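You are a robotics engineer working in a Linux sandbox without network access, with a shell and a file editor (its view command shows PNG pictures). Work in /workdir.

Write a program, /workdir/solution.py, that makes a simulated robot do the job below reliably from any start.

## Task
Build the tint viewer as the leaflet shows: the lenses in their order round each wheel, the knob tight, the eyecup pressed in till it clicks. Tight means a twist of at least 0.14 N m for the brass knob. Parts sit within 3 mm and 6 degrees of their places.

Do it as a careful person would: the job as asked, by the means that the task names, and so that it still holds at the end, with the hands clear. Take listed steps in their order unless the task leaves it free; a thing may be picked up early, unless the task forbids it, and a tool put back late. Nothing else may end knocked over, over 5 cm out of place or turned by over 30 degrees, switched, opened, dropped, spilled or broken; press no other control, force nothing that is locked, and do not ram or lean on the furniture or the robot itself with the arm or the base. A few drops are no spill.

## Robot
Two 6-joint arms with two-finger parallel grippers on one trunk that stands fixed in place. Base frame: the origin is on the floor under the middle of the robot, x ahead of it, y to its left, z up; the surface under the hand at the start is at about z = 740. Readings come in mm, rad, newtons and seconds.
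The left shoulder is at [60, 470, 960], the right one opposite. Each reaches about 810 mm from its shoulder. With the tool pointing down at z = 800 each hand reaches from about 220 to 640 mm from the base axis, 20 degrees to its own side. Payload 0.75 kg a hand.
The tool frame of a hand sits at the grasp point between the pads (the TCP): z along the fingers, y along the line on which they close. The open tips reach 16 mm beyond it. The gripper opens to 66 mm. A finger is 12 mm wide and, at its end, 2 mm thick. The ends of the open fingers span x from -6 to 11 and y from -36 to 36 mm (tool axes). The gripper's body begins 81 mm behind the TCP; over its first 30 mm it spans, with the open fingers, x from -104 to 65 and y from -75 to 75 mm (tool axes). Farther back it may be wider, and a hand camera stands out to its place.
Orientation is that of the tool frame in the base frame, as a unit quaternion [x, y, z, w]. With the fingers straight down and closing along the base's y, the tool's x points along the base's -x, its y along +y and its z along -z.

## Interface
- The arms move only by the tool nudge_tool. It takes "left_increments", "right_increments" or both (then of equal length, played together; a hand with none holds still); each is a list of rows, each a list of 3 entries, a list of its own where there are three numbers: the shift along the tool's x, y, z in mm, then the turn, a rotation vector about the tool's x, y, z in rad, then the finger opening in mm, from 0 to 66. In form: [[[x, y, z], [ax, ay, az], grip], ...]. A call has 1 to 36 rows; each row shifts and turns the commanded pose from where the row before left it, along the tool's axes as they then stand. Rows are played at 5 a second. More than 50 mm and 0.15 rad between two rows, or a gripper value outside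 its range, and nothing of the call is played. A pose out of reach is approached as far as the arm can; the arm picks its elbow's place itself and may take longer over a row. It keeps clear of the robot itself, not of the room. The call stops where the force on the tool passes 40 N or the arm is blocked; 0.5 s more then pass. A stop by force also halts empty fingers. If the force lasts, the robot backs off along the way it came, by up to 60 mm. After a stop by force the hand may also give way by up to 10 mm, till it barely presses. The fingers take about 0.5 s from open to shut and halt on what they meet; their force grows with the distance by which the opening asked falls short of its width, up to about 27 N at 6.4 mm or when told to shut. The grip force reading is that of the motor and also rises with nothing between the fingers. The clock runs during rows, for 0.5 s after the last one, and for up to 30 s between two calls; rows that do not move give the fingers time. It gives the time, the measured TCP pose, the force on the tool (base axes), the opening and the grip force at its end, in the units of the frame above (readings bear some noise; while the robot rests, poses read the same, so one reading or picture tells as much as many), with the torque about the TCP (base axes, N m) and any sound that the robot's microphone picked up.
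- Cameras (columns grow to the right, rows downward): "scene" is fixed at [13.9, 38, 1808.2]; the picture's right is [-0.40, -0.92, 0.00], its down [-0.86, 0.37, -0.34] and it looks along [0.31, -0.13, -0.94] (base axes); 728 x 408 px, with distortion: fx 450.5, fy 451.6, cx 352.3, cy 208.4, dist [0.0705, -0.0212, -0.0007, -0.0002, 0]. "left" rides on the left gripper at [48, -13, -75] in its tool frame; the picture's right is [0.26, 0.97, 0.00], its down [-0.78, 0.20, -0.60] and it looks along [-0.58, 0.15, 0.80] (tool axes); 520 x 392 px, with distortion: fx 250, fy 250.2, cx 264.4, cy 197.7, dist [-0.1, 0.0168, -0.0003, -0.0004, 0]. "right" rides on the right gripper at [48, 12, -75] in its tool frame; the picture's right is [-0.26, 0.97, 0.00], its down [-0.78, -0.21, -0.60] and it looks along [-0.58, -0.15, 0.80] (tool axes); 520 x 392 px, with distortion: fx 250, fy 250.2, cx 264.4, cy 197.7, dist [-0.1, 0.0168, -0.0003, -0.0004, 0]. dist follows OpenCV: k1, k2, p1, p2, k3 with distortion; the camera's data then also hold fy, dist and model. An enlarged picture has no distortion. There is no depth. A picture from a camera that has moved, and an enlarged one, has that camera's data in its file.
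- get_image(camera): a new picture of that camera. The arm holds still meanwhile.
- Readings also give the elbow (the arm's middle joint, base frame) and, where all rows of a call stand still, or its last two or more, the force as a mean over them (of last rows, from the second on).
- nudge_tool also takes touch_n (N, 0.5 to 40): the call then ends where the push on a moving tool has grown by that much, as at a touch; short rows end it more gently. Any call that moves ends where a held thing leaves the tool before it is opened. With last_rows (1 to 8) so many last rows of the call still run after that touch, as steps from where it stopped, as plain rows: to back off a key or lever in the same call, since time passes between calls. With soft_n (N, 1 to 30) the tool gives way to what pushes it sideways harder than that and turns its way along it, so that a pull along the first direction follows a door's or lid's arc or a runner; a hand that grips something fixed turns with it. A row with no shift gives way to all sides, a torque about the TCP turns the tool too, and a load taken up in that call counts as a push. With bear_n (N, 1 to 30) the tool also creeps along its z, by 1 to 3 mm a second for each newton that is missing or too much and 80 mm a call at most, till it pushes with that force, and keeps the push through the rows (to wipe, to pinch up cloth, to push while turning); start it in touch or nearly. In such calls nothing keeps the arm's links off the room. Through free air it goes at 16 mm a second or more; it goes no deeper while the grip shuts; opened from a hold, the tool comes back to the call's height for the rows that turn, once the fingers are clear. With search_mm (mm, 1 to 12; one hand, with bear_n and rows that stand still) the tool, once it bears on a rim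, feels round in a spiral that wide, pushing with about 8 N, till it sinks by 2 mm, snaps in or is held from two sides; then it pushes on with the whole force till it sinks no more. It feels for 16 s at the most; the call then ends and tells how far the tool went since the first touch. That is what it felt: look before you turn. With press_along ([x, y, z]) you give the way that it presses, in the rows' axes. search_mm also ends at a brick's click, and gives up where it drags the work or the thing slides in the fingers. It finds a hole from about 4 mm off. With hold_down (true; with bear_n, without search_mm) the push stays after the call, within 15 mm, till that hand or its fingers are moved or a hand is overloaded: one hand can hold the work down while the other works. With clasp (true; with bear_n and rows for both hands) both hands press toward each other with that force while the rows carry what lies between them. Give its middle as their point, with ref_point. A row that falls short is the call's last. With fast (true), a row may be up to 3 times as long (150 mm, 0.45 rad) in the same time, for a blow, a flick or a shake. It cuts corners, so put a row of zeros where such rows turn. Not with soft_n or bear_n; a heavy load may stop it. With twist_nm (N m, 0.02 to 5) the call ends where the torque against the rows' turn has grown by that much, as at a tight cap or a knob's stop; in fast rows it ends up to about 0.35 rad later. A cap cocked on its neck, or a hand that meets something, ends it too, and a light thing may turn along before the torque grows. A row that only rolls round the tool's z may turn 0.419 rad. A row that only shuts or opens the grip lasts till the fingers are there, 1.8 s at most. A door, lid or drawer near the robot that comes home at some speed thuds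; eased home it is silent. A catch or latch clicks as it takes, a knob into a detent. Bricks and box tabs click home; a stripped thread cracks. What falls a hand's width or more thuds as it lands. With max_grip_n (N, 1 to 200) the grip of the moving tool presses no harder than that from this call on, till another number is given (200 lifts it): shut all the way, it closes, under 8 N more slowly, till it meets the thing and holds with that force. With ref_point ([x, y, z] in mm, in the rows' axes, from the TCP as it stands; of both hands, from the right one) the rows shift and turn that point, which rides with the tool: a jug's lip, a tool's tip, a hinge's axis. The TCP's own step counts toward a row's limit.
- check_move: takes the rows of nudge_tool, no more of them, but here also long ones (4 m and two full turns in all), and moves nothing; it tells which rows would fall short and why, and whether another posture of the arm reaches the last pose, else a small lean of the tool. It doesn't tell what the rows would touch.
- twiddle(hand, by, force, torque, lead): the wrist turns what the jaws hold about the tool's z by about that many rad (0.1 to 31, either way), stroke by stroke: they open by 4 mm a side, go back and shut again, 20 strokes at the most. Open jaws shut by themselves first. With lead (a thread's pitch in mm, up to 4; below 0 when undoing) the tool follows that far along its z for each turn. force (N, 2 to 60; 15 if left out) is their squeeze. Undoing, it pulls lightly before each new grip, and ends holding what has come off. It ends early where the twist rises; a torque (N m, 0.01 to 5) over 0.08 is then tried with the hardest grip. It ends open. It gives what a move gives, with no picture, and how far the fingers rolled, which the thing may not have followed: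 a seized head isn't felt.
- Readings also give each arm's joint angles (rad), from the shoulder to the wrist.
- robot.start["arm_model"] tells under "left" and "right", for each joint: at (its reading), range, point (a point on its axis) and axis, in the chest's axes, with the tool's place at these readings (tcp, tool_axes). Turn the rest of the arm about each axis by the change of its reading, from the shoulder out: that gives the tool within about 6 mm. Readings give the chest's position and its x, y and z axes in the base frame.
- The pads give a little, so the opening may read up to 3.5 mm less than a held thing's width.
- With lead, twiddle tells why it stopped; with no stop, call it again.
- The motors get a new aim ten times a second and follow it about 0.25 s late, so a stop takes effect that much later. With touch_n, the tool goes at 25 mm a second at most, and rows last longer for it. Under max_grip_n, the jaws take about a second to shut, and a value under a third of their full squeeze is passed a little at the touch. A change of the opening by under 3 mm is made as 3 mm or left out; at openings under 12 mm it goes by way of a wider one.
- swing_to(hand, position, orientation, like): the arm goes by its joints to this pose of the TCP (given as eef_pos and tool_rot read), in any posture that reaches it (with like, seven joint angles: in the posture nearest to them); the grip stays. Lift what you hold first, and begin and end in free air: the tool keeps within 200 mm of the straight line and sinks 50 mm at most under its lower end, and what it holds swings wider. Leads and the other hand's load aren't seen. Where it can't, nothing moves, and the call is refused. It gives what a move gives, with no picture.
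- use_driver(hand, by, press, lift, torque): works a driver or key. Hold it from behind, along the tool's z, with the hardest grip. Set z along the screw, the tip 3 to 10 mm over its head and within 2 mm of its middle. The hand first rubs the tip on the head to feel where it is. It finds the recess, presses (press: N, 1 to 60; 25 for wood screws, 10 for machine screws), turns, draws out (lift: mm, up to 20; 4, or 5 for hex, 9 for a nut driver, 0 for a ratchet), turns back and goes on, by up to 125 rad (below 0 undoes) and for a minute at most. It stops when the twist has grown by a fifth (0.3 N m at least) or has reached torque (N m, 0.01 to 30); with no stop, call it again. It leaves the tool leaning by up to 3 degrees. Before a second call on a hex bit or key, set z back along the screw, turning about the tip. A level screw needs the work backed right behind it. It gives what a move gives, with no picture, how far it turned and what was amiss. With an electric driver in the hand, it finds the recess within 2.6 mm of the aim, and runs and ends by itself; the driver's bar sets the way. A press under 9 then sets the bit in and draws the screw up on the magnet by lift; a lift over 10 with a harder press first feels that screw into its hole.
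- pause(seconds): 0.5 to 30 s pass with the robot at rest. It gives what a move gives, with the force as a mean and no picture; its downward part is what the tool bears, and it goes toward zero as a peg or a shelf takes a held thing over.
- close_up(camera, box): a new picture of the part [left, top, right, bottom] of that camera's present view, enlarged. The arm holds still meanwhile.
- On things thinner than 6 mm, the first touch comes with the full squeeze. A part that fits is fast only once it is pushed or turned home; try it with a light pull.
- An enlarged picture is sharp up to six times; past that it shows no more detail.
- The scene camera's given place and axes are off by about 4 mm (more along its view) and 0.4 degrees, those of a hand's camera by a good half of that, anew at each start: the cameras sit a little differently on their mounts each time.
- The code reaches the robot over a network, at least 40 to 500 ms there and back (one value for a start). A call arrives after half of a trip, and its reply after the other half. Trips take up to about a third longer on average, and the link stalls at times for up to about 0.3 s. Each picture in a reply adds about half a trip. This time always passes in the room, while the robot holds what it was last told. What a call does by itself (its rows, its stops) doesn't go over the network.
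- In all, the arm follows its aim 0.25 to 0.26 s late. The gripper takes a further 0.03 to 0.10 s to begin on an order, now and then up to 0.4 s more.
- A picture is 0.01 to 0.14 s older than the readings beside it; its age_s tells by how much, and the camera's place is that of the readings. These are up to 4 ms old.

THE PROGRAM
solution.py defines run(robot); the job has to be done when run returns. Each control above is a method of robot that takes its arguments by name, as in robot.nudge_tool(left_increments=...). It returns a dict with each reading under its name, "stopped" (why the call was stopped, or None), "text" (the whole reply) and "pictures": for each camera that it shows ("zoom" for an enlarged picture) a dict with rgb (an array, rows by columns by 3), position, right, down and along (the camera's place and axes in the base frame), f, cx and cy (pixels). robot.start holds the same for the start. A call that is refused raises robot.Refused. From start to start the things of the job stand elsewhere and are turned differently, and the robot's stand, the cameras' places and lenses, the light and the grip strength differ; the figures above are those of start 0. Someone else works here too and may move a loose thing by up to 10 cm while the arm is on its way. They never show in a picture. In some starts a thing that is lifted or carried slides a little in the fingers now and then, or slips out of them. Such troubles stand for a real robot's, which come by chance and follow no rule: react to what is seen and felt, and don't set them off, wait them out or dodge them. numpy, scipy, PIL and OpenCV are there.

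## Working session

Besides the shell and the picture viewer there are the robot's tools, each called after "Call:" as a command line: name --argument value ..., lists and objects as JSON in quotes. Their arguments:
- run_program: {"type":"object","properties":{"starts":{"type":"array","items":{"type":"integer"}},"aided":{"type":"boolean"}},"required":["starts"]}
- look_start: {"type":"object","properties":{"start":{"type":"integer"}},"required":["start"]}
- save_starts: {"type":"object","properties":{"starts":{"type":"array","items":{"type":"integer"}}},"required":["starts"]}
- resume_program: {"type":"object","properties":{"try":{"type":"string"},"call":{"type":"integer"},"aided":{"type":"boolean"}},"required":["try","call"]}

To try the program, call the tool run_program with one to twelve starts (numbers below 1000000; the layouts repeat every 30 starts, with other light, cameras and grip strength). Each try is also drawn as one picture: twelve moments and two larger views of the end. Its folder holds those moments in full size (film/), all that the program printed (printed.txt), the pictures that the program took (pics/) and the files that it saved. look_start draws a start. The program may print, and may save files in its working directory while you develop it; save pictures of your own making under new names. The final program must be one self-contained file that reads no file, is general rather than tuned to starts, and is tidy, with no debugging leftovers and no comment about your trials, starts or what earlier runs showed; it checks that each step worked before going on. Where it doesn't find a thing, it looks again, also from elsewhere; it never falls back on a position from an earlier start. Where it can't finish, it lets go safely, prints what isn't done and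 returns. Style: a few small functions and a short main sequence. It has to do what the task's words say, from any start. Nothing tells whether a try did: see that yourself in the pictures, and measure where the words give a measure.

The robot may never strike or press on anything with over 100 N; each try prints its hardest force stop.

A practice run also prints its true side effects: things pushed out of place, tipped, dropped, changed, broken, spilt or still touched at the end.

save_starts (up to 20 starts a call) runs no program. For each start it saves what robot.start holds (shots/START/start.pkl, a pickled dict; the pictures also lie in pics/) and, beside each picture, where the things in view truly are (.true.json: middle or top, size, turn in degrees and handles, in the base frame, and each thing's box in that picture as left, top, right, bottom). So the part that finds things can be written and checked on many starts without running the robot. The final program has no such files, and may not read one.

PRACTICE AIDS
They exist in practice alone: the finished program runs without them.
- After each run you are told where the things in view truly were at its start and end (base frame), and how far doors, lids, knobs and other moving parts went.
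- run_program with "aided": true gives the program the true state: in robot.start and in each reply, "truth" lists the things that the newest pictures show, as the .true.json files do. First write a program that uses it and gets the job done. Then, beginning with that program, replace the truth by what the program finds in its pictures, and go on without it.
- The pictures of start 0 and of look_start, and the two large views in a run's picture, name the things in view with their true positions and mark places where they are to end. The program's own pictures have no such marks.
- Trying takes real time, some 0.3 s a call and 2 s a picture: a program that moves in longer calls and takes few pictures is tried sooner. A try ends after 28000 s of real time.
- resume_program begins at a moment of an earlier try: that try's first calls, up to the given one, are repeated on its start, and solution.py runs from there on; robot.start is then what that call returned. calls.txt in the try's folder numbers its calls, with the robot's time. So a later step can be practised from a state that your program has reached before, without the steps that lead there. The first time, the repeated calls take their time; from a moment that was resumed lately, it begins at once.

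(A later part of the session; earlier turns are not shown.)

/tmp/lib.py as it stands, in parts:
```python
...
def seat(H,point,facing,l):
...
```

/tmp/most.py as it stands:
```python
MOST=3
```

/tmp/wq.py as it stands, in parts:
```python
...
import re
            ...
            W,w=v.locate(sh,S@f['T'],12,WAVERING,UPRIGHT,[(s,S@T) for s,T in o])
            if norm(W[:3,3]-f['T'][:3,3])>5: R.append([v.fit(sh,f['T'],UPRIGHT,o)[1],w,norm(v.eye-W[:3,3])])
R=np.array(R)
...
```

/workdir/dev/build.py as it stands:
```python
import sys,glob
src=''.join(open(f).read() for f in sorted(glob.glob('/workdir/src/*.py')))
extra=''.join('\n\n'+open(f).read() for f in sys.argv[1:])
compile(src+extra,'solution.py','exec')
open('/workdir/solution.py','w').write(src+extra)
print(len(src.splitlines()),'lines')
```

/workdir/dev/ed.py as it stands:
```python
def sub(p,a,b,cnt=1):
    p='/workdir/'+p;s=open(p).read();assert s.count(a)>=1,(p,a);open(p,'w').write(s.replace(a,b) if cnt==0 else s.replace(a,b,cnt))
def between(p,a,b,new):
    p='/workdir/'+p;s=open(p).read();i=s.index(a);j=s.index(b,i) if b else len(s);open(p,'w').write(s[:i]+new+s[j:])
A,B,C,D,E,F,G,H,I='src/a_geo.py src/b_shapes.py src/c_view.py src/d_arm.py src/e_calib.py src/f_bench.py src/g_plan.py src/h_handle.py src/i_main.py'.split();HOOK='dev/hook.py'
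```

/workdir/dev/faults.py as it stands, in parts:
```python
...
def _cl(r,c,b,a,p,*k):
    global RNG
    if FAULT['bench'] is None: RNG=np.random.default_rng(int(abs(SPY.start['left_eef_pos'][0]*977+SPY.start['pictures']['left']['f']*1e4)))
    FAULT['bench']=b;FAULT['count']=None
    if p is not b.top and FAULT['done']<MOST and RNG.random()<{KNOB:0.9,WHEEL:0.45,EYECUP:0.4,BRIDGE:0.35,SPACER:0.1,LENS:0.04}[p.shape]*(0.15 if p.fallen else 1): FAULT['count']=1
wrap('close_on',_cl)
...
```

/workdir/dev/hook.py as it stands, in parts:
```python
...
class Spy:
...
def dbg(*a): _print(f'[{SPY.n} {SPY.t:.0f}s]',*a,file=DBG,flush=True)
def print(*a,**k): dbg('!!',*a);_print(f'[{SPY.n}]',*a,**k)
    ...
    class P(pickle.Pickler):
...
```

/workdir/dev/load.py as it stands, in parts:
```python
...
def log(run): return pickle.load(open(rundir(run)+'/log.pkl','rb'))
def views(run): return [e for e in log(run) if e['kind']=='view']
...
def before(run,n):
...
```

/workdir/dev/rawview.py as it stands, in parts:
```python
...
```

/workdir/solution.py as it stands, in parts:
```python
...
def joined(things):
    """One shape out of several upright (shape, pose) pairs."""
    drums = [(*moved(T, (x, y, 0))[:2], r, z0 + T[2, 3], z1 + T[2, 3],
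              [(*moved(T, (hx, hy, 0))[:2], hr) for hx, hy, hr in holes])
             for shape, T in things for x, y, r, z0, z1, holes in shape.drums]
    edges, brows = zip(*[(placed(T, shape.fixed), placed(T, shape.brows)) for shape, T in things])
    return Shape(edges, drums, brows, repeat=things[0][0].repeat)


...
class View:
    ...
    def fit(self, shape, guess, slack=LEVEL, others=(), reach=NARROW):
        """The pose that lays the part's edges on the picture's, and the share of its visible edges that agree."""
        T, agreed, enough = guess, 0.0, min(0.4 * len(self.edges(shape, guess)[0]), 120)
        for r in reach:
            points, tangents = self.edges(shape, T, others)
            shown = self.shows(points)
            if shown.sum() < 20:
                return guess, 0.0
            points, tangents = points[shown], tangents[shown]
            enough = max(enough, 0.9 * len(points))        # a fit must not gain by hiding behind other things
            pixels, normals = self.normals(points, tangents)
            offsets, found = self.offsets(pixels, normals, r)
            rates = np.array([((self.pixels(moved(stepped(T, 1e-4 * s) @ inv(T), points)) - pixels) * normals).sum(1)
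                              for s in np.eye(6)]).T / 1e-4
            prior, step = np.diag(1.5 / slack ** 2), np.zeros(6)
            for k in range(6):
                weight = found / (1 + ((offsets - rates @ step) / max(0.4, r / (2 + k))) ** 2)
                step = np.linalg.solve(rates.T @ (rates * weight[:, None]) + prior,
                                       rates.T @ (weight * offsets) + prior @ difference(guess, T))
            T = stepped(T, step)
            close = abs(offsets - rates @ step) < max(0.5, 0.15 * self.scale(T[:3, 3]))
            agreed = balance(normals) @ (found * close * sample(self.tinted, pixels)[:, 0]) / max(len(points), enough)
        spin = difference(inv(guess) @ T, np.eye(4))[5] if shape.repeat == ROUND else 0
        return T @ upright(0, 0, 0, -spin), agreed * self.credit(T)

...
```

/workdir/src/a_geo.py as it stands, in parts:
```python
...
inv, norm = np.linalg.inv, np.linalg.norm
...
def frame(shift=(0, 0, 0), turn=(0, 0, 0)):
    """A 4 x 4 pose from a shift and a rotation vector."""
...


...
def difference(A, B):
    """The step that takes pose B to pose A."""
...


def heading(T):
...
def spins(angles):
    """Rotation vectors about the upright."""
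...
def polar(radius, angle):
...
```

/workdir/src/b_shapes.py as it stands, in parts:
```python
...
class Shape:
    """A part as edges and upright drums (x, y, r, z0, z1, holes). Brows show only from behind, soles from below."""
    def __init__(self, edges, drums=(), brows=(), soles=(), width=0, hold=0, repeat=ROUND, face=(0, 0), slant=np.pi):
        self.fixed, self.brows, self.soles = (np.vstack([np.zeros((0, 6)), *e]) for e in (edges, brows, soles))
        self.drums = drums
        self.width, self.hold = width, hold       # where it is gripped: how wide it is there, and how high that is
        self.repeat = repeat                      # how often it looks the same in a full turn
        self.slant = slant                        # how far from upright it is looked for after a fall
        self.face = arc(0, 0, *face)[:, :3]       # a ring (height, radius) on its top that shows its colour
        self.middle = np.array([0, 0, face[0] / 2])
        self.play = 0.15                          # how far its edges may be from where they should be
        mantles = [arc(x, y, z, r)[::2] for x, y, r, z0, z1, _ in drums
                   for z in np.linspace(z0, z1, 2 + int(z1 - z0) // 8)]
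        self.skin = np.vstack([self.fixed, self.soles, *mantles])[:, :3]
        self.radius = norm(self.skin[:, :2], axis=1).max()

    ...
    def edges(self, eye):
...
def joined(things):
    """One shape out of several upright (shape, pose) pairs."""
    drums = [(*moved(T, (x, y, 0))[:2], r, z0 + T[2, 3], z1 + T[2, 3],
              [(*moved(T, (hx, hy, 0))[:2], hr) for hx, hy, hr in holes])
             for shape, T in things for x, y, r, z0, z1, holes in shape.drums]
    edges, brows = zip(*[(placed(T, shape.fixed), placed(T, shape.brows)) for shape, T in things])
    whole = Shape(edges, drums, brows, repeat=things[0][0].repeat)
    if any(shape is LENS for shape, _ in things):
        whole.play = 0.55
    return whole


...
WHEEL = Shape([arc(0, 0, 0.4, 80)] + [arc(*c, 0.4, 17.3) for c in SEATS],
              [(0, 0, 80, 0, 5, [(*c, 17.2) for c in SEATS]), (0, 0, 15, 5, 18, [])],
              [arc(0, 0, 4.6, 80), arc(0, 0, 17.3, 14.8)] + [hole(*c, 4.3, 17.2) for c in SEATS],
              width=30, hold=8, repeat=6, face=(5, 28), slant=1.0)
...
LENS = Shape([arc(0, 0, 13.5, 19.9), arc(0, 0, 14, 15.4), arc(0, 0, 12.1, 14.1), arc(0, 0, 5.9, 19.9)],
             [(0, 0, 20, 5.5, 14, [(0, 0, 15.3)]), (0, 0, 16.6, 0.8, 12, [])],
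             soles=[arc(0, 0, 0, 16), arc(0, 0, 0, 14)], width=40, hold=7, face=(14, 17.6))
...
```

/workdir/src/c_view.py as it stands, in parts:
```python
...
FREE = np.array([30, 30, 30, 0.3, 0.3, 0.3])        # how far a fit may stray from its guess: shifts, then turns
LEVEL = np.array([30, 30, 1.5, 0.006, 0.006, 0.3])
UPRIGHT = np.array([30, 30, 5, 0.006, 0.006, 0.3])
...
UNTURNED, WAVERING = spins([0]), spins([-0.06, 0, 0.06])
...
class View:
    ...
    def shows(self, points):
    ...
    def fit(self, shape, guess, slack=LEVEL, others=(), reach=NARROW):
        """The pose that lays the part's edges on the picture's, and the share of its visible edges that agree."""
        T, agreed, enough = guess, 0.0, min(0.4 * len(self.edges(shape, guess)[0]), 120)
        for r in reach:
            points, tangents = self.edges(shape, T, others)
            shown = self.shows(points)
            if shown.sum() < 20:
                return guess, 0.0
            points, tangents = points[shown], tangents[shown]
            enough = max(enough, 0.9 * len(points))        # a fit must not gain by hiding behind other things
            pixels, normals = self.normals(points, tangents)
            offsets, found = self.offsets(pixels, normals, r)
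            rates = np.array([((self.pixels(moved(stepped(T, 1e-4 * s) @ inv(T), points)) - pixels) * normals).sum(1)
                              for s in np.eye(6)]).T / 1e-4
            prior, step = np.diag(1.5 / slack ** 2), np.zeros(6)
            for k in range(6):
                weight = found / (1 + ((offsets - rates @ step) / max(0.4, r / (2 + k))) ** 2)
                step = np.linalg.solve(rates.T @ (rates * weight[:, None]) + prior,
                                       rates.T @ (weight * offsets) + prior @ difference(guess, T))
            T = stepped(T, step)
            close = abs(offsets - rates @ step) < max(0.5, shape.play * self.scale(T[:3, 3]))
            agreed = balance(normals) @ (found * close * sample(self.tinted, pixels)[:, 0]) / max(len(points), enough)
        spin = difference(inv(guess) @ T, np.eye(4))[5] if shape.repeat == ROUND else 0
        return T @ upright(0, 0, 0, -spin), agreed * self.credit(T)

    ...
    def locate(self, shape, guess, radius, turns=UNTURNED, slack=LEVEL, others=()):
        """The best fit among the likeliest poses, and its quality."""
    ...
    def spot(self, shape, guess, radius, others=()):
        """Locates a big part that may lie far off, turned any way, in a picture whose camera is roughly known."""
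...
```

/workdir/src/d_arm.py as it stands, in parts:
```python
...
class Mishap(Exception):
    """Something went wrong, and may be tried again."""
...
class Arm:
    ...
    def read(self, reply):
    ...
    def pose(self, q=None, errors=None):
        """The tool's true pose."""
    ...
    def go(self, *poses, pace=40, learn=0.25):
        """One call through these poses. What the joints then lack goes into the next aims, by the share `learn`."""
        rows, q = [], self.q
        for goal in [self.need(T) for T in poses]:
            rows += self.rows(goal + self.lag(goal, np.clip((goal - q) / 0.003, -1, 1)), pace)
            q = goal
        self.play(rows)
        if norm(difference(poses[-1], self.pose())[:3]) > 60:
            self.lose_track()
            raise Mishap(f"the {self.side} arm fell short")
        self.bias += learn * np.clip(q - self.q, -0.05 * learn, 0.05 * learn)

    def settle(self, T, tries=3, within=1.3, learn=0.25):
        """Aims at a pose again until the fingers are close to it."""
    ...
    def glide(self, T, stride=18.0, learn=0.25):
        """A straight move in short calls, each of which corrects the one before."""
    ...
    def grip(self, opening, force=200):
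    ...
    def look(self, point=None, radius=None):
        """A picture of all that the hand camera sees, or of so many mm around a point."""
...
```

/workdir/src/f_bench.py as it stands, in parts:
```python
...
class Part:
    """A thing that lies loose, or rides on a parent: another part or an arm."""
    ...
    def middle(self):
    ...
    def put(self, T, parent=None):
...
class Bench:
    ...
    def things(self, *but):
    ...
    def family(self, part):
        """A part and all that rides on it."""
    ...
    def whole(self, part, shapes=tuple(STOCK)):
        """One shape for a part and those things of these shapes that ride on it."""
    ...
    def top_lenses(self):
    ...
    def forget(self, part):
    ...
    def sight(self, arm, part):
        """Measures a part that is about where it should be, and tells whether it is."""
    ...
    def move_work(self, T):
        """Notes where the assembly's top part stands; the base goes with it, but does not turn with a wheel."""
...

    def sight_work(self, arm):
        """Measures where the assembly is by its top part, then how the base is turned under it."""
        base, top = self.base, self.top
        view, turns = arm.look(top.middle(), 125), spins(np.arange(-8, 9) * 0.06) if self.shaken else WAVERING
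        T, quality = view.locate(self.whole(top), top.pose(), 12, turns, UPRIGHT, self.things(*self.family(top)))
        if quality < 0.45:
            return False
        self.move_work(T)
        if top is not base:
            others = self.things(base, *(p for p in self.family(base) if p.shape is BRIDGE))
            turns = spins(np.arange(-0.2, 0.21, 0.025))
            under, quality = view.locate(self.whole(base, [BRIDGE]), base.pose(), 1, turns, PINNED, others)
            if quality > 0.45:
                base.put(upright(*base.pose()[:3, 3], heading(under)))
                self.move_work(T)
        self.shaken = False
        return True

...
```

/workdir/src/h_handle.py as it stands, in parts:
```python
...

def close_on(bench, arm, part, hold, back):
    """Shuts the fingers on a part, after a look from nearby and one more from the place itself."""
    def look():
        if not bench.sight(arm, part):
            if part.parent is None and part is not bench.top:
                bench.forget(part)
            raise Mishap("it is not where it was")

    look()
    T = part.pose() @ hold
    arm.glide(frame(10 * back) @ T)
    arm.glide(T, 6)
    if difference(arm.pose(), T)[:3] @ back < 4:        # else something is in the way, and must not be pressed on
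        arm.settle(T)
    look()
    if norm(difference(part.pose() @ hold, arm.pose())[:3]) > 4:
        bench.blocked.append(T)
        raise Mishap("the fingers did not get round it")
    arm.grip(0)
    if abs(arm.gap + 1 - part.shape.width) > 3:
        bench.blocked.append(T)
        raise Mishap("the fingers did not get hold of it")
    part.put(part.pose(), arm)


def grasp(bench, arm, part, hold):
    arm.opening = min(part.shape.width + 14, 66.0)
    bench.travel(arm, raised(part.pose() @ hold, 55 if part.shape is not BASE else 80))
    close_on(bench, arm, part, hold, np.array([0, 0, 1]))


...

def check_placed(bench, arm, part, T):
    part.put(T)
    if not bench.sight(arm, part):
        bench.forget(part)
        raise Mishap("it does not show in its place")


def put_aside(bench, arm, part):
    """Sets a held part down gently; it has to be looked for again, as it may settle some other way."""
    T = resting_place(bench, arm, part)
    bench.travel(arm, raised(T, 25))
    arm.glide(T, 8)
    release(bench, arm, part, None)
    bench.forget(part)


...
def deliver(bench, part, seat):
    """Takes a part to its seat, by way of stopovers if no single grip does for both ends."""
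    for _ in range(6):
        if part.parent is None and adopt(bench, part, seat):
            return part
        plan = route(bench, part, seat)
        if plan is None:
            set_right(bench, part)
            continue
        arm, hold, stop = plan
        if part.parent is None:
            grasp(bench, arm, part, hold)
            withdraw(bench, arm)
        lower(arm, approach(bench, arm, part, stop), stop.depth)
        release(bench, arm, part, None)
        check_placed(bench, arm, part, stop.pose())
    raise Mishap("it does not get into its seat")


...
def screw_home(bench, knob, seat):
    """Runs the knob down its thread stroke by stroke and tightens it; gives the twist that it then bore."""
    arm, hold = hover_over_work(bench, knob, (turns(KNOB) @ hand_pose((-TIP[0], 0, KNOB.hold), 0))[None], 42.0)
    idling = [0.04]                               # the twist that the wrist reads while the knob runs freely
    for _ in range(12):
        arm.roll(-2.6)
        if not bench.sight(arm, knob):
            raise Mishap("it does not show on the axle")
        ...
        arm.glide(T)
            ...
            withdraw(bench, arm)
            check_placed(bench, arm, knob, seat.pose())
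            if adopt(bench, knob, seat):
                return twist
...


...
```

```bash
cd /workdir && python3 - <<'E'
s=open('/tmp/wq.py').read()
s=s.replace("            if norm(W[:3,3]","""            if norm(W[:3,3]-f['T'][:3,3])>5 and w>0.53:
                oo=[(s,S@T) for s,T in o];n=v.shows(v.edges(sh,W,oo)[0]).sum();n0=v.shows(v.edges(sh,f['T'],o)[0]).sum();t=v.fit(sh,f['T'],UPRIGHT,o)[1];sh.play=0.15
                print(name,e['n'],len(b.family(b.top)),'true %.2f wrong %.2f old %.2f'%(t,w,v.fit(sh,W,UPRIGHT,oo)[1]),'points',n,n0,difference(W,f['T']));sh.play=0.55
            if norm(W[:3,3]""")
open('/tmp/wq.py','w').write(s)
E
(python3 /tmp/wq.py 049 > /tmp/r1 2>&1 & python3 /tmp/wq.py 044 043 > /tmp/r2 2>&1; wait); cat /tmp/r1 /tmp/r2 | grep start
```

```text
049_start52 794 7 true 0.79 wrong 0.60 old 0.54 points 406 680 [-11.19 -92.94  -0.33  -0.    -0.     0.  ]
049_start56 351 4 true 0.90 wrong 0.68 old 0.23 points 272 289 [-35.33 -33.57  -4.43   0.     0.    -0.03]
044_start190 276 2 true 0.85 wrong 0.68 old 0.29 points 117 225 [-55.67  15.59   0.24  -0.    -0.     0.01]
044_start192 555 6 true 0.93 wrong 0.70 old 0.49 points 240 362 [70.86 53.67  0.98  0.   -0.    0.15]
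044_start197 431 7 true 0.84 wrong 0.59 old 0.23 points 471 508 [-47.06 -20.62   0.15  -0.    -0.    -0.05]
044_start199 336 5 true 0.96 wrong 0.57 old 0.26 points 221 232 [-74.16  -3.69   0.09   0.    -0.    -0.06]
044_start199 736 7 true 0.81 wrong 0.57 old 0.29 points 134 380 [-23.23 -50.98  10.5    0.    -0.     0.03]
043_start150 338 5 true 0.84 wrong 0.56 old 0.30 points 170 477 [-38.63  90.46  -1.53   0.    -0.    -0.1 ]
043_start150 656 7 true 0.86 wrong 0.75 old 0.49 points 466 613 [-30.46 -44.6   -0.17  -0.     0.    -0.  ]
043_start153 396 7 true 0.86 wrong 0.56 old 0.43 points 689 1049 [-75.45 -55.34  -0.78   0.     0.    -0.  ]
043_start153 404 7 true 0.90 wrong 0.57 old 0.22 points 260 541 [-83.89 -14.63   3.24   0.     0.    -0.01]
043_start153 514 4 true 0.84 wrong 0.67 old 0.49 points 116 290 [ 83.45 -42.34  -0.34   0.    -0.     0.02]
043_start159 382 5 true 0.87 wrong 0.58 old 0.28 points 100 296 [-36.07  39.76   2.3   -0.    -0.     0.03]
043_start159 673 7 true 0.76 wrong 0.58 old 0.43 points 400 750 [-18.96  91.75  -0.5    0.    -0.    -0.01]
043_start161 335 5 true 0.91 wrong 0.53 old 0.24 points 133 334 [33.02 43.62 -0.41 -0.   -0.   -0.06]
043_start161 624 7 true 0.81 wrong 0.62 old 0.36 points 288 784 [-79.13  43.72   0.26  -0.     0.     0.11]
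043_start161 765 7 true 0.68 wrong 0.55 old 0.24 points 246 296 [-51.48  -1.92   2.3    0.     0.     0.06]
043_start163 328 5 true 0.88 wrong 0.56 old 0.26 points 130 273 [-53.4   24.93  -0.11   0.    -0.    -0.01]
043_start164 699 7 true 0.83 wrong 0.61 old 0.43 points 242 401 [-20.79 -53.68  -0.24  -0.    -0.     0.08]
043_start166 406 7 true 0.86 wrong 0.68 old 0.53 points 591 790 [-29.8   44.94  -0.69  -0.     0.    -0.  ]
043_start168 442 7 true 0.86 wrong 0.55 old 0.41 points 609 780 [-20.09 -50.    -0.39   0.    -0.    -0.  ]
043_start168 520 2 true 0.91 wrong 0.53 old 0.41 points 163 311 [-54.07  -3.47   0.76   0.    -0.    -0.01]
043_start169 667 7 true 0.88 wrong 0.81 old 0.54 points 171 610 [-88.7   30.27  -0.33   0.     0.     0.01]
```

```bash
cd /workdir && cat > /tmp/e.py <<'E'
exec(open('/workdir/dev/ed.py').read())
sub(B,'''        self.play = 0.15                          # how far its edges may be from where they should be
''','')
between(B,'    whole = Shape(edges, drums, brows','\n\nSEATS','''    return Shape(edges, drums, brows, repeat=things[0][0].repeat)
''')
sub(C,'max(0.5, shape.play * self.scale','max(0.5, 0.15 * self.scale')
between(F,'    def sight_work(self','        self.move_work(T)\n        if top','''    def locate_top(self, view):
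        """The pose of the assembly's top part with all that rides on it; None if it is not about where it was."""
        shape, others = self.whole(self.top), self.things(*self.family(self.top))
        turns = spins(np.arange(-8, 9) * 0.06) if self.shaken else WAVERING
        T, quality = view.locate(shape, self.top.pose(), 12, turns, UPRIGHT, others)
        if self.top_lenses() and quality < 0.62:       # if it has been moved, one lens may pass for its neighbour
            elsewhere, rival = view.spot(shape, T, 110, self.things(*self.family(self.base)))
            if rival > quality and norm(elsewhere[:3, 3] - T[:3, 3]) > 20:
                return None
        return T if quality > 0.45 - 0.015 * len(self.top_lenses()) else None       # the lenses have some play

    def sight_work(self, arm):
        """Measures where the assembly is by its top part, then how the base is turned under it."""
        base, top = self.base, self.top
        view = arm.look(top.middle(), 125)
        T = self.locate_top(view)
        if T is None:
            return False
''')
E
python3 /tmp/e.py; cat > /tmp/wq.py <<'E'
exec(open('/workdir/dev/load.py').read())
import re,collections
rng=np.random.default_rng(0);C=collections.Counter()
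for run in sys.argv[1:]:
  for d in sorted(glob.glob(f'runs/{run}_start*')):
    name=d.split('/')[-1];want={}
    for l in open(d+'/dbg.txt'):
        m=re.match(r'\[(\d+) \d+s\]   work .*\[([\d.]+)(, [\d.]+)?\]$',l)
        if m and float(m[2])>0.39 and (rng.random()<0.2 or float(m[2])<0.53): want[int(m[1])]=float(m[2])
    V=views(name)
    for k,e in enumerate(V):
        if e['n'] in want and e['fits']:
            b=before(name,e['n']);sh=b.whole(b.top);f=max([f for f in e['fits'] if f['id']==e['fits'][0]['id']],key=lambda f:f['q'])
            if len(sh.fixed)!=f['id'] or not b.top_lenses(): continue
            p=V[k-1]
            if p['n']==e['n']-1 and p['fits']:
                h=max(p['fits'],key=lambda f:f['q'])
                if h['name']!='?': b.parts.append(Part(globals()[h['name']],h['T']))
            v=view(e);b.move_work(f['T']);b.shaken=False
            ok=b.locate_top(v) is not None;C['true',ok]+=1
            if not ok: print('MISSED',name,e['n'],len(b.top_lenses()),want[e['n']],round(norm(v.eye-f['T'][:3,3])))
            a=heading(f['T'])+rng.integers(6)*np.pi/3
            for tag,s in (('any',polar(rng.uniform(30,100),rng.uniform(0,7))),('alias',polar(54,a))):
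                b.move_work(frame((*s,0))@f['T']);W=b.locate_top(v);C[tag,W is None or norm(W[:3,3]-f['T'][:3,3])<5]+=1
print(sorted((k[0],bool(k[1]),n) for k,n in C.items()))
E
time (python3 /tmp/wq.py 049 > /tmp/r1 2>&1 & python3 /tmp/wq.py 043 > /tmp/r2 2>&1; wait); cat /tmp/r1 /tmp/r2
```

```text
Still running in the background as job /tmp/bash_jobs.1000/e9f8b263824c (pid 9108).
```

```bash
cat /tmp/bash_jobs.1000/e9f8b263824c/std{out,err}
```

```text
MISSED 049_start58 802 6 0.42 112
MISSED 049_start58 824 6 0.43 113
MISSED 049_start58 846 6 0.42 113
MISSED 049_start58 868 6 0.43 112
MISSED 049_start58 892 6 0.43 112
MISSED 049_start58 914 6 0.42 113
MISSED 049_start58 936 6 0.43 112
MISSED 049_start58 958 6 0.44 113
MISSED 049_start58 980 6 0.43 112
MISSED 049_start58 1002 6 0.42 113
[('alias', False, 3), ('alias', True, 147), ('any', False, 1), ('any', True, 149), ('true', False, 10), ('true', True, 140)]
[('alias', True, 95), ('any', False, 2), ('any', True, 93), ('true', True, 95)]

real	10m46.119s
user	17m25.081s
sys	0m11.537s
```

```bash
cd /workdir && cat > /tmp/t2.py <<'E'
exec(open('/workdir/dev/rawview.py').read())
import time
name='049_start58';ims=[]
for e in views(name):
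    if e['n'] in (794,796,802):
        b=before(name,e['n']);sh=b.whole(b.top);f=max([f for f in e['fits'] if f['id']==e['fits'][0]['id']],key=lambda f:f['q'])
        v=view(e);b.move_work(f['T']);o=b.things(*b.family(b.top))
        T,q=v.locate(sh,b.top.pose(),12,WAVERING,UPRIGHT,o);t=time.time();W,r=v.spot(sh,T,110,b.things(*b.family(b.base)))
        print(e['n'],q,r,difference(W,T),v.shows(v.edges(sh,T,o)[0]).sum(),v.shows(v.edges(sh,W)[0]).sum(),time.time()-t,v.fit(sh,T,FREE,o)[1])
        for l in b.top_lenses():
            M,q=v.fit(LENS,l.pose(),LEVEL,b.things(l));print('  ',l.name,difference(M,l.pose())[:3],round(q,2))
        M,q=v.fit(WHEEL,T,UPRIGHT,b.things(b.top));print('  wheel',difference(M,T),q)
E
python3 /tmp/t2.py
```

```text
794 0.5231821684873236 0.520331065370816 [ 0.06  0.03 -0.09  0.   -0.    0.  ] 1062 1068 0.7758126258850098 0.5213028061163553
   cream [-0.58  0.23  0.67] 0.7
   blue [-0.35  0.25 -1.18] 0.62
   black [ 0.24  0.01 -0.14] 0.55
   purple [ 0.72  0.17 -0.33] 0.59
   teal [ 0.15 -0.23 -0.6 ] 0.71
   pink [-0.43 -0.28  0.11] 0.65
  wheel [ 1.2   0.96 -0.87 -0.    0.    0.03] 0.6444224997437346
796 0.5172383274587204 0.5200943219352839 [ 0.02  0.01 -0.04  0.   -0.01  1.05] 810 829 0.768441915512085 0.5156982594038133
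   cream [-0.47  0.46  0.68] 0.69
   blue [-0.43  0.25 -1.15] 0.79
   black [ 0.64  0.07 -0.37] 0.53
   purple [ 1.14  0.42 -0.91] 0.62
   teal [ 0.11 -0.28 -0.51] 0.79
   pink [-0.31 -0.39  0.2 ] 0.65
  wheel [ 0.12  0.3  -0.13 -0.   -0.   -0.02] 0.48643896631064454
802 0.42187031183960183 0.45847813326825404 [-27.43 -46.49  -0.32  -0.01  -0.01   0.  ] 622 565 0.7448000907897949 0.41713014646305463
   cream [-0.41  0.24  0.13] 0.71
   blue [-0.44  0.2  -0.6 ] 0.58
   black [0. 0. 0.] 0.0
   purple [ 1.13  0.18 -0.47] 0.67
   teal [ 0.06 -0.35 -0.28] 0.86
   pink [-0.39 -0.47  0.12] 0.24
  wheel [ 0.19 -0.31  0.28 -0.   -0.   -0.02] 0.3646009504762419
```

```bash
cd /workdir && cat > /tmp/e.py <<'E'
exec(open('/workdir/dev/ed.py').read())
sub(F,'if rival > quality and norm','if rival > quality + 0.05 and norm')
between(H,'def close_on(','def grasp(','''def expect(bench, arm, part):
    """Measures a part where it is thought to be; a loose one that is not there has to be looked for again."""
    if not bench.sight(arm, part):
        if part.parent is None and part is not bench.top:
            bench.forget(part)
        raise Mishap("it is not where it should be")


def close_on(bench, arm, part, hold, back):
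    """Shuts the fingers on a part, after a look from nearby and one more from the place itself."""
    bench.blocked.append(part.pose() @ hold)            # until it has worked
    expect(bench, arm, part)
    T = part.pose() @ hold
    arm.glide(frame(10 * back) @ T)
    arm.glide(T, 6)
    if difference(arm.pose(), T)[:3] @ back < 4:        # else something is in the way, and must not be pressed on
        arm.settle(T)
    if part is not bench.top:                           # too little of the assembly shows from so near
        expect(bench, arm, part)
    if norm(difference(part.pose() @ hold, arm.pose())[:3]) > 4:
        raise Mishap("the fingers did not get round it")
    arm.grip(0)
    if abs(arm.gap + 1 - part.shape.width) > 3:
        raise Mishap("the fingers did not get hold of it")
    part.put(part.pose(), arm)
    bench.blocked.pop()


''')
between(H,'def check_placed(','def put_aside','')
sub(H,'''        check_placed(bench, arm, part, stop.pose())
''','''        part.put(stop.pose())
        expect(bench, arm, part)
''')
sub(H,'''            check_placed(bench, arm, knob, seat.pose())
''','''            knob.put(seat.pose())
            expect(bench, arm, knob)
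''')
E
python3 /tmp/e.py; python3 dev/build.py; python3 dev/lint.py | grep -v "unused local"; for s in 56:1004 57:654 57:671; do awk -F'[][ ]' -v n=${s#*:} '$2>=n-8 && $2<=n' runs/049_start${s%:*}/dbg.txt | cut -c1-130; echo; done; awk -F'[][ ]' '$2>=633 && $2<=750' runs/049_start56/dbg.txt | cut -c1-110 | grep -v tray | head -70 | paste - -
```

```text
1834 lines
unused globals {'hole'}
unused methods set()
stored, never read set()
unknown attrs set()
long lines []
[998 1966s]   sight LENS [-0.2 -0.3 -0. ] [ 0. -0. -0.] 0.88
[1004 1974s]   sight LENS [-0.  -0.1 -0.2] [ 0. -0.  0.] 0.94
[1004 1974s] !! last check: the fingers did not get round it

[653 1110s]   settle 3 [1.7 0.1 2.5] [ 0.2  0.  -0.5]
[654 1110s]   sight SPACER [-0.9 -2.3 -1.5] [ 1.9 -0.9  3.2] 0.82
[654 1110s] !! spacer: the fingers did not get round it

[670 1135s]   settle 3 [2.4 0.2 2.7] [ 0.3  0.2 -0.6]
[671 1135s]   sight SPACER [ 0.1 -1.5 -1.5] [ 2.1 -0.1  5. ] 0.84
[671 1135s] !! spacer: the fingers did not get round it

[633 1139s] !! spacer: (let go on purpose)	[635 1141s]   grip 10.0 gap 10.1 [0. 0. 0.] [0. 0. 0.]
[645 1162s]   confirm False 0.7	[645 1162s] inspect SPACER [393. -23. 809.] 0.7 
[651 1178s] scan [427.  24. 745.] (0, True, 0.55)	[657 1200s] inspect SPACER [ 457. -104.  754.] 0.45 
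[659 1207s] inspect SPACER [435. -83. 810.] 0.51 	[662 1218s] inspect SPACER [425.  70. 758.] 0.42 
[662 1218s] scan [393. -23. 794.] (0, True, 0.55)	[667 1235s] inspect SPACER [ 422. -114.  758.] 0.54 
[670 1247s] inspect SPACER [325.  13. 758.] 0.48 	[672 1255s] inspect SPACER [468.  74. 757.] 0.55 
[672 1255s] scan [427.  24. 745.] (0.9, True, 0.55)	[677 1276s] inspect SPACER [352. -84. 758.] 0.51 
[681 1290s]   confirm False 0.58	[681 1290s] inspect SPACER [344. -80. 814.] 0.58 
[683 1297s] inspect SPACER [369. -99. 758.] 0.51 	[683 1297s] scan [393. -23. 794.] (0.9, True, 0.55)
[687 1315s] inspect SPACER [427. -89. 814.] 0.54 	[690 1328s] inspect SPACER [520.  67. 754.] 0.33 
[693 1341s] inspect SPACER [455. -84. 813.] 0.49 	[693 1341s] scan [427.  24. 745.] (-0.9, True, 0.55)
[698 1363s] inspect SPACER [523. 118. 758.] 0.41 	[705 1387s]   confirm False 0.4
[705 1387s] inspect SPACER [361. -40. 814.] 0.4 	[708 1395s] inspect SPACER [327.  22. 758.] 0.48 
[708 1395s] scan [393. -23. 794.] (-0.9, True, 0.55)	[713 1416s] inspect SPACER [ 499. -141.  757.] 0.5 
[716 1428s] inspect SPACER [506.  80. 757.] 0.48 	[718 1432s] inspect SPACER [482.  80. 757.] 0.34 
[718 1432s] scan [427.  24. 745.] (0.4, True, 0.55)	[726 1458s]   confirm False 0.0
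[726 1458s] inspect SPACER [323.  37. 814.] 0.0 	[728 1463s] inspect SPACER [338.  36. 758.] 0.56 
[730 1470s] inspect SPACER [554. 100. 754.] 0.98 + [572. 103. 756.] tilt 38.5	[730 1470s] route left lean 0.3 facing 90 -61 from [572. 101. 753.] to [393. -23. 809.] 
[732 1487s]   sight SPACER [-0.4  0.4 -1.6] [17.1  0.6 -0.5] 0.93	[733 1489s] !! spacer: the left arm cannot reach [572. 111. 794.]
[739 1496s] route left lean 0.14 facing -90 -61 from [571. 101. 751.] to [393. -23. 809.] 	[741 1507s]   sight SPACER [-0.   0.5  0.3] [ 0.  -1.6  0.6] 0.98
[746 1515s]   settle 0 [-0.  -0.3  0.3] [ 0.  -0.1 -0.2]	[747 1515s]   sight SPACER [-2.8 -2.2  0.1] [-5.9  0.8 -0.4] 0.91
[748 1517s]   grip 0 gap 24.8 [ 0.2 -0.1 -0. ] [-0.  -0.1 -0. ]	
```

```bash
cd /workdir && cat > /tmp/t3.py <<'E'
exec(open('/workdir/dev/load.py').read())
import re
R=[]
for d in sorted(glob.glob('runs/049_start*')+glob.glob('runs/044_start*')):
    name=d.split('/')[-1];L=log(name);P={e['n']:e for e in L if e['kind']=='play'}
    for l in open(d+'/dbg.txt'):
        m=re.match(r'\[(\d+) \d+s\]   settle (\d) ',l)
        if m:
            n=int(m[1])-int(m[2])
            if n in P: R.append((round(max(norm(P[k]['force']) for k in range(n,int(m[1])+1))),P[n]['force'][2],name[9:],n))
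R.sort();print(len(R),np.percentile([r[0] for r in R],[50,90,99]),R[-8:]);print(np.percentile([r[1] for r in R],[50,90,99,99.9,100]))
E
python3 /tmp/t3.py
```

```text
1299 [2. 5. 9.] [(10, np.float64(-4.0), '58', 158), (10, np.float64(6.9), '53', 807), (11, np.float64(-9.1), '51', 157), (11, np.float64(-8.0), '192', 150), (11, np.float64(-4.5), '195', 136), (11, np.float64(5.6), '57', 667), (12, np.float64(-8.9), '56', 139), (12, np.float64(-5.0), '194', 144)]
[0.9  1.7  2.91 5.88 6.9 ]
```

```bash
cd /workdir && cat > /tmp/t3.py <<'E'
exec(open('/workdir/dev/load.py').read())
import re,collections
R=collections.defaultdict(list)
for d in sorted(glob.glob('runs/049_start*')+glob.glob('runs/04[34]_start*')):
    name=d.split('/')[-1];L=log(name);lines=[(int(m[1]),m[2]) for l in open(d+'/dbg.txt') if (m:=re.match(r'\[(\d+) \d+s\] +([\w=!]+)',l))]
    for e in L:
        if e['kind']=='play':
            k=next((t for n,t in lines if n>=e['n']),'end');R[k].append((round(norm(e['force'])),round(e['force'][2]),name[9:]+'/'+str(e['n'])))
for k,v in R.items():
    v.sort();print(k,len(v),'p99',v[int(len(v)*.99)][0],v[-5:])
E
python3 /tmp/t3.py
```

```text
adjust 875 p99 6 [(7, 0, '169/19'), (7, 0, '56/30'), (7, 1, '168/13'), (7, 1, '169/32'), (7, 1, '50/32')]
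tray 708 p99 5 [(5, 1, '56/766'), (5, 1, '58/788'), (5, 2, '166/183'), (5, 2, '197/416'), (6, 1, '57/434')]
inspect 936 p99 5 [(5, 0, '50/53'), (5, 0, '54/886'), (5, 0, '56/658'), (5, 0, '56/841'), (6, -2, '57/898')]
confirm 352 p99 5 [(5, 0, '51/789'), (5, 0, '52/93'), (5, 0, '57/91'), (6, -3, '198/91'), (6, 0, '57/613')]
sight 3458 p99 6 [(7, 0, '190/326'), (7, 0, '194/249'), (8, -2, '52/338'), (8, -1, '164/540'), (8, 0, '56/763')]
work 1208 p99 6 [(7, -2, '55/257'), (7, -1, '166/759'), (7, -1, '181/685'), (7, -1, '194/786'), (7, 1, '56/877')]
settle 6303 p99 11 [(13, -3, '169/136'), (13, -3, '57/141'), (13, -1, '197/136'), (13, 0, '155/135'), (14, -4, '192/138')]
grip 2860 p99 10 [(12, 12, '194/260'), (12, 12, '194/518'), (12, 12, '51/279'), (12, 12, '54/777'), (13, 13, '180/613')]
hold 1395 p99 7 [(8, -4, '57/924'), (8, -2, '168/354'), (8, -2, '198/819'), (8, -1, '198/421'), (8, -1, '56/247')]
lower 2534 p99 13 [(17, 16, '155/182'), (19, 16, '198/182'), (19, 18, '186/681'), (20, 18, '186/843'), (24, 20, '168/189')]
TEXT 516 p99 24 [(24, 24, '194/793'), (24, 24, '53/977'), (25, 24, '152/765'), (25, 25, '188/872'), (26, 26, '150/825')]
STOP 39 p99 19 [(5, 0, '57/224'), (7, 6, '199/697'), (12, 4, '57/223'), (15, 7, '57/222'), (19, 10, '57/221')]
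scan 32 p99 4 [(3, 2, '152/102'), (4, -2, '161/95'), (4, -1, '50/94'), (4, -1, '51/87'), (4, -1, '58/91')]
roll 440 p99 7 [(7, 7, '54/976'), (8, -7, '55/975'), (8, -7, '56/886'), (8, 0, '194/702'), (8, 8, '197/786')]
push 145 p99 30 [(29, 29, '157/762'), (29, 29, '159/870'), (30, 29, '184/825'), (30, 29, '59/845'), (32, 31, '194/794')]
== 64 p99 4 [(3, -2, '186/1028'), (3, -2, '190/766'), (3, -2, '51/949'), (3, -1, '164/716'), (4, -1, '161/785')]
!! 84 p99 8 [(7, 0, '59/631'), (7, 5, '192/617'), (7, 5, '192/620'), (7, 5, '192/621'), (8, 6, '192/619')]
route 18 p99 8 [(4, -2, '58/446'), (4, -1, '52/759'), (4, -1, '58/444'), (7, -1, '56/736'), (8, -1, '56/735')]
FAULT 52 p99 7 [(5, 0, '56/212'), (5, 0, '58/381'), (6, -1, '57/781'), (6, 0, '57/609'), (7, 0, '50/434')]
```

```bash
cd /workdir && cat > /tmp/e.py <<'E'
exec(open('/workdir/dev/ed.py').read())
sub(H,'if difference(arm.pose(), T)[:3] @ back < 4:        #','if arm.force @ back < 10:                           #')
sub(D,'''        rows, q = [], self.q
''','''        rows, q, pressing = [], self.q, self.force[2]
''')
sub(D,'''        self.bias += learn * np.clip''','''        if self.force[2] > max(24, pressing + 1):
            raise Mishap(f"something is under the {self.side} hand")
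        self.bias += learn * np.clip''')
E
python3 /tmp/e.py; sed -n '/    def go(/,/self.bias +=/p' src/d_arm.py; sed -i 's/KNOB:0.9,WHEEL:0.45,EYECUP:0.4,BRIDGE:0.35,SPACER:0.1,LENS:0.04/KNOB:0.3,WHEEL:0.15,EYECUP:0.5,BRIDGE:0.5,SPACER:0.12,LENS:0.08/' dev/faults.py; python3 dev/build.py dev/hook.py /tmp/most.py dev/faults.py
```

```text
    def go(self, *poses, pace=40, learn=0.25):
        """One call through these poses. What the joints then lack goes into the next aims, by the share `learn`."""
        rows, q, pressing = [], self.q, self.force[2]
        for goal in [self.need(T) for T in poses]:
            rows += self.rows(goal + self.lag(goal, np.clip((goal - q) / 0.003, -1, 1)), pace)
            q = goal
        self.play(rows)
        if norm(difference(poses[-1], self.pose())[:3]) > 60:
            self.lose_track()
            raise Mishap(f"the {self.side} arm fell short")
        if self.force[2] > max(24, pressing + 1):
            raise Mishap(f"something is under the {self.side} hand")
        self.bias += learn * np.clip(q - self.q, -0.05 * learn, 0.05 * learn)
1836 lines
```

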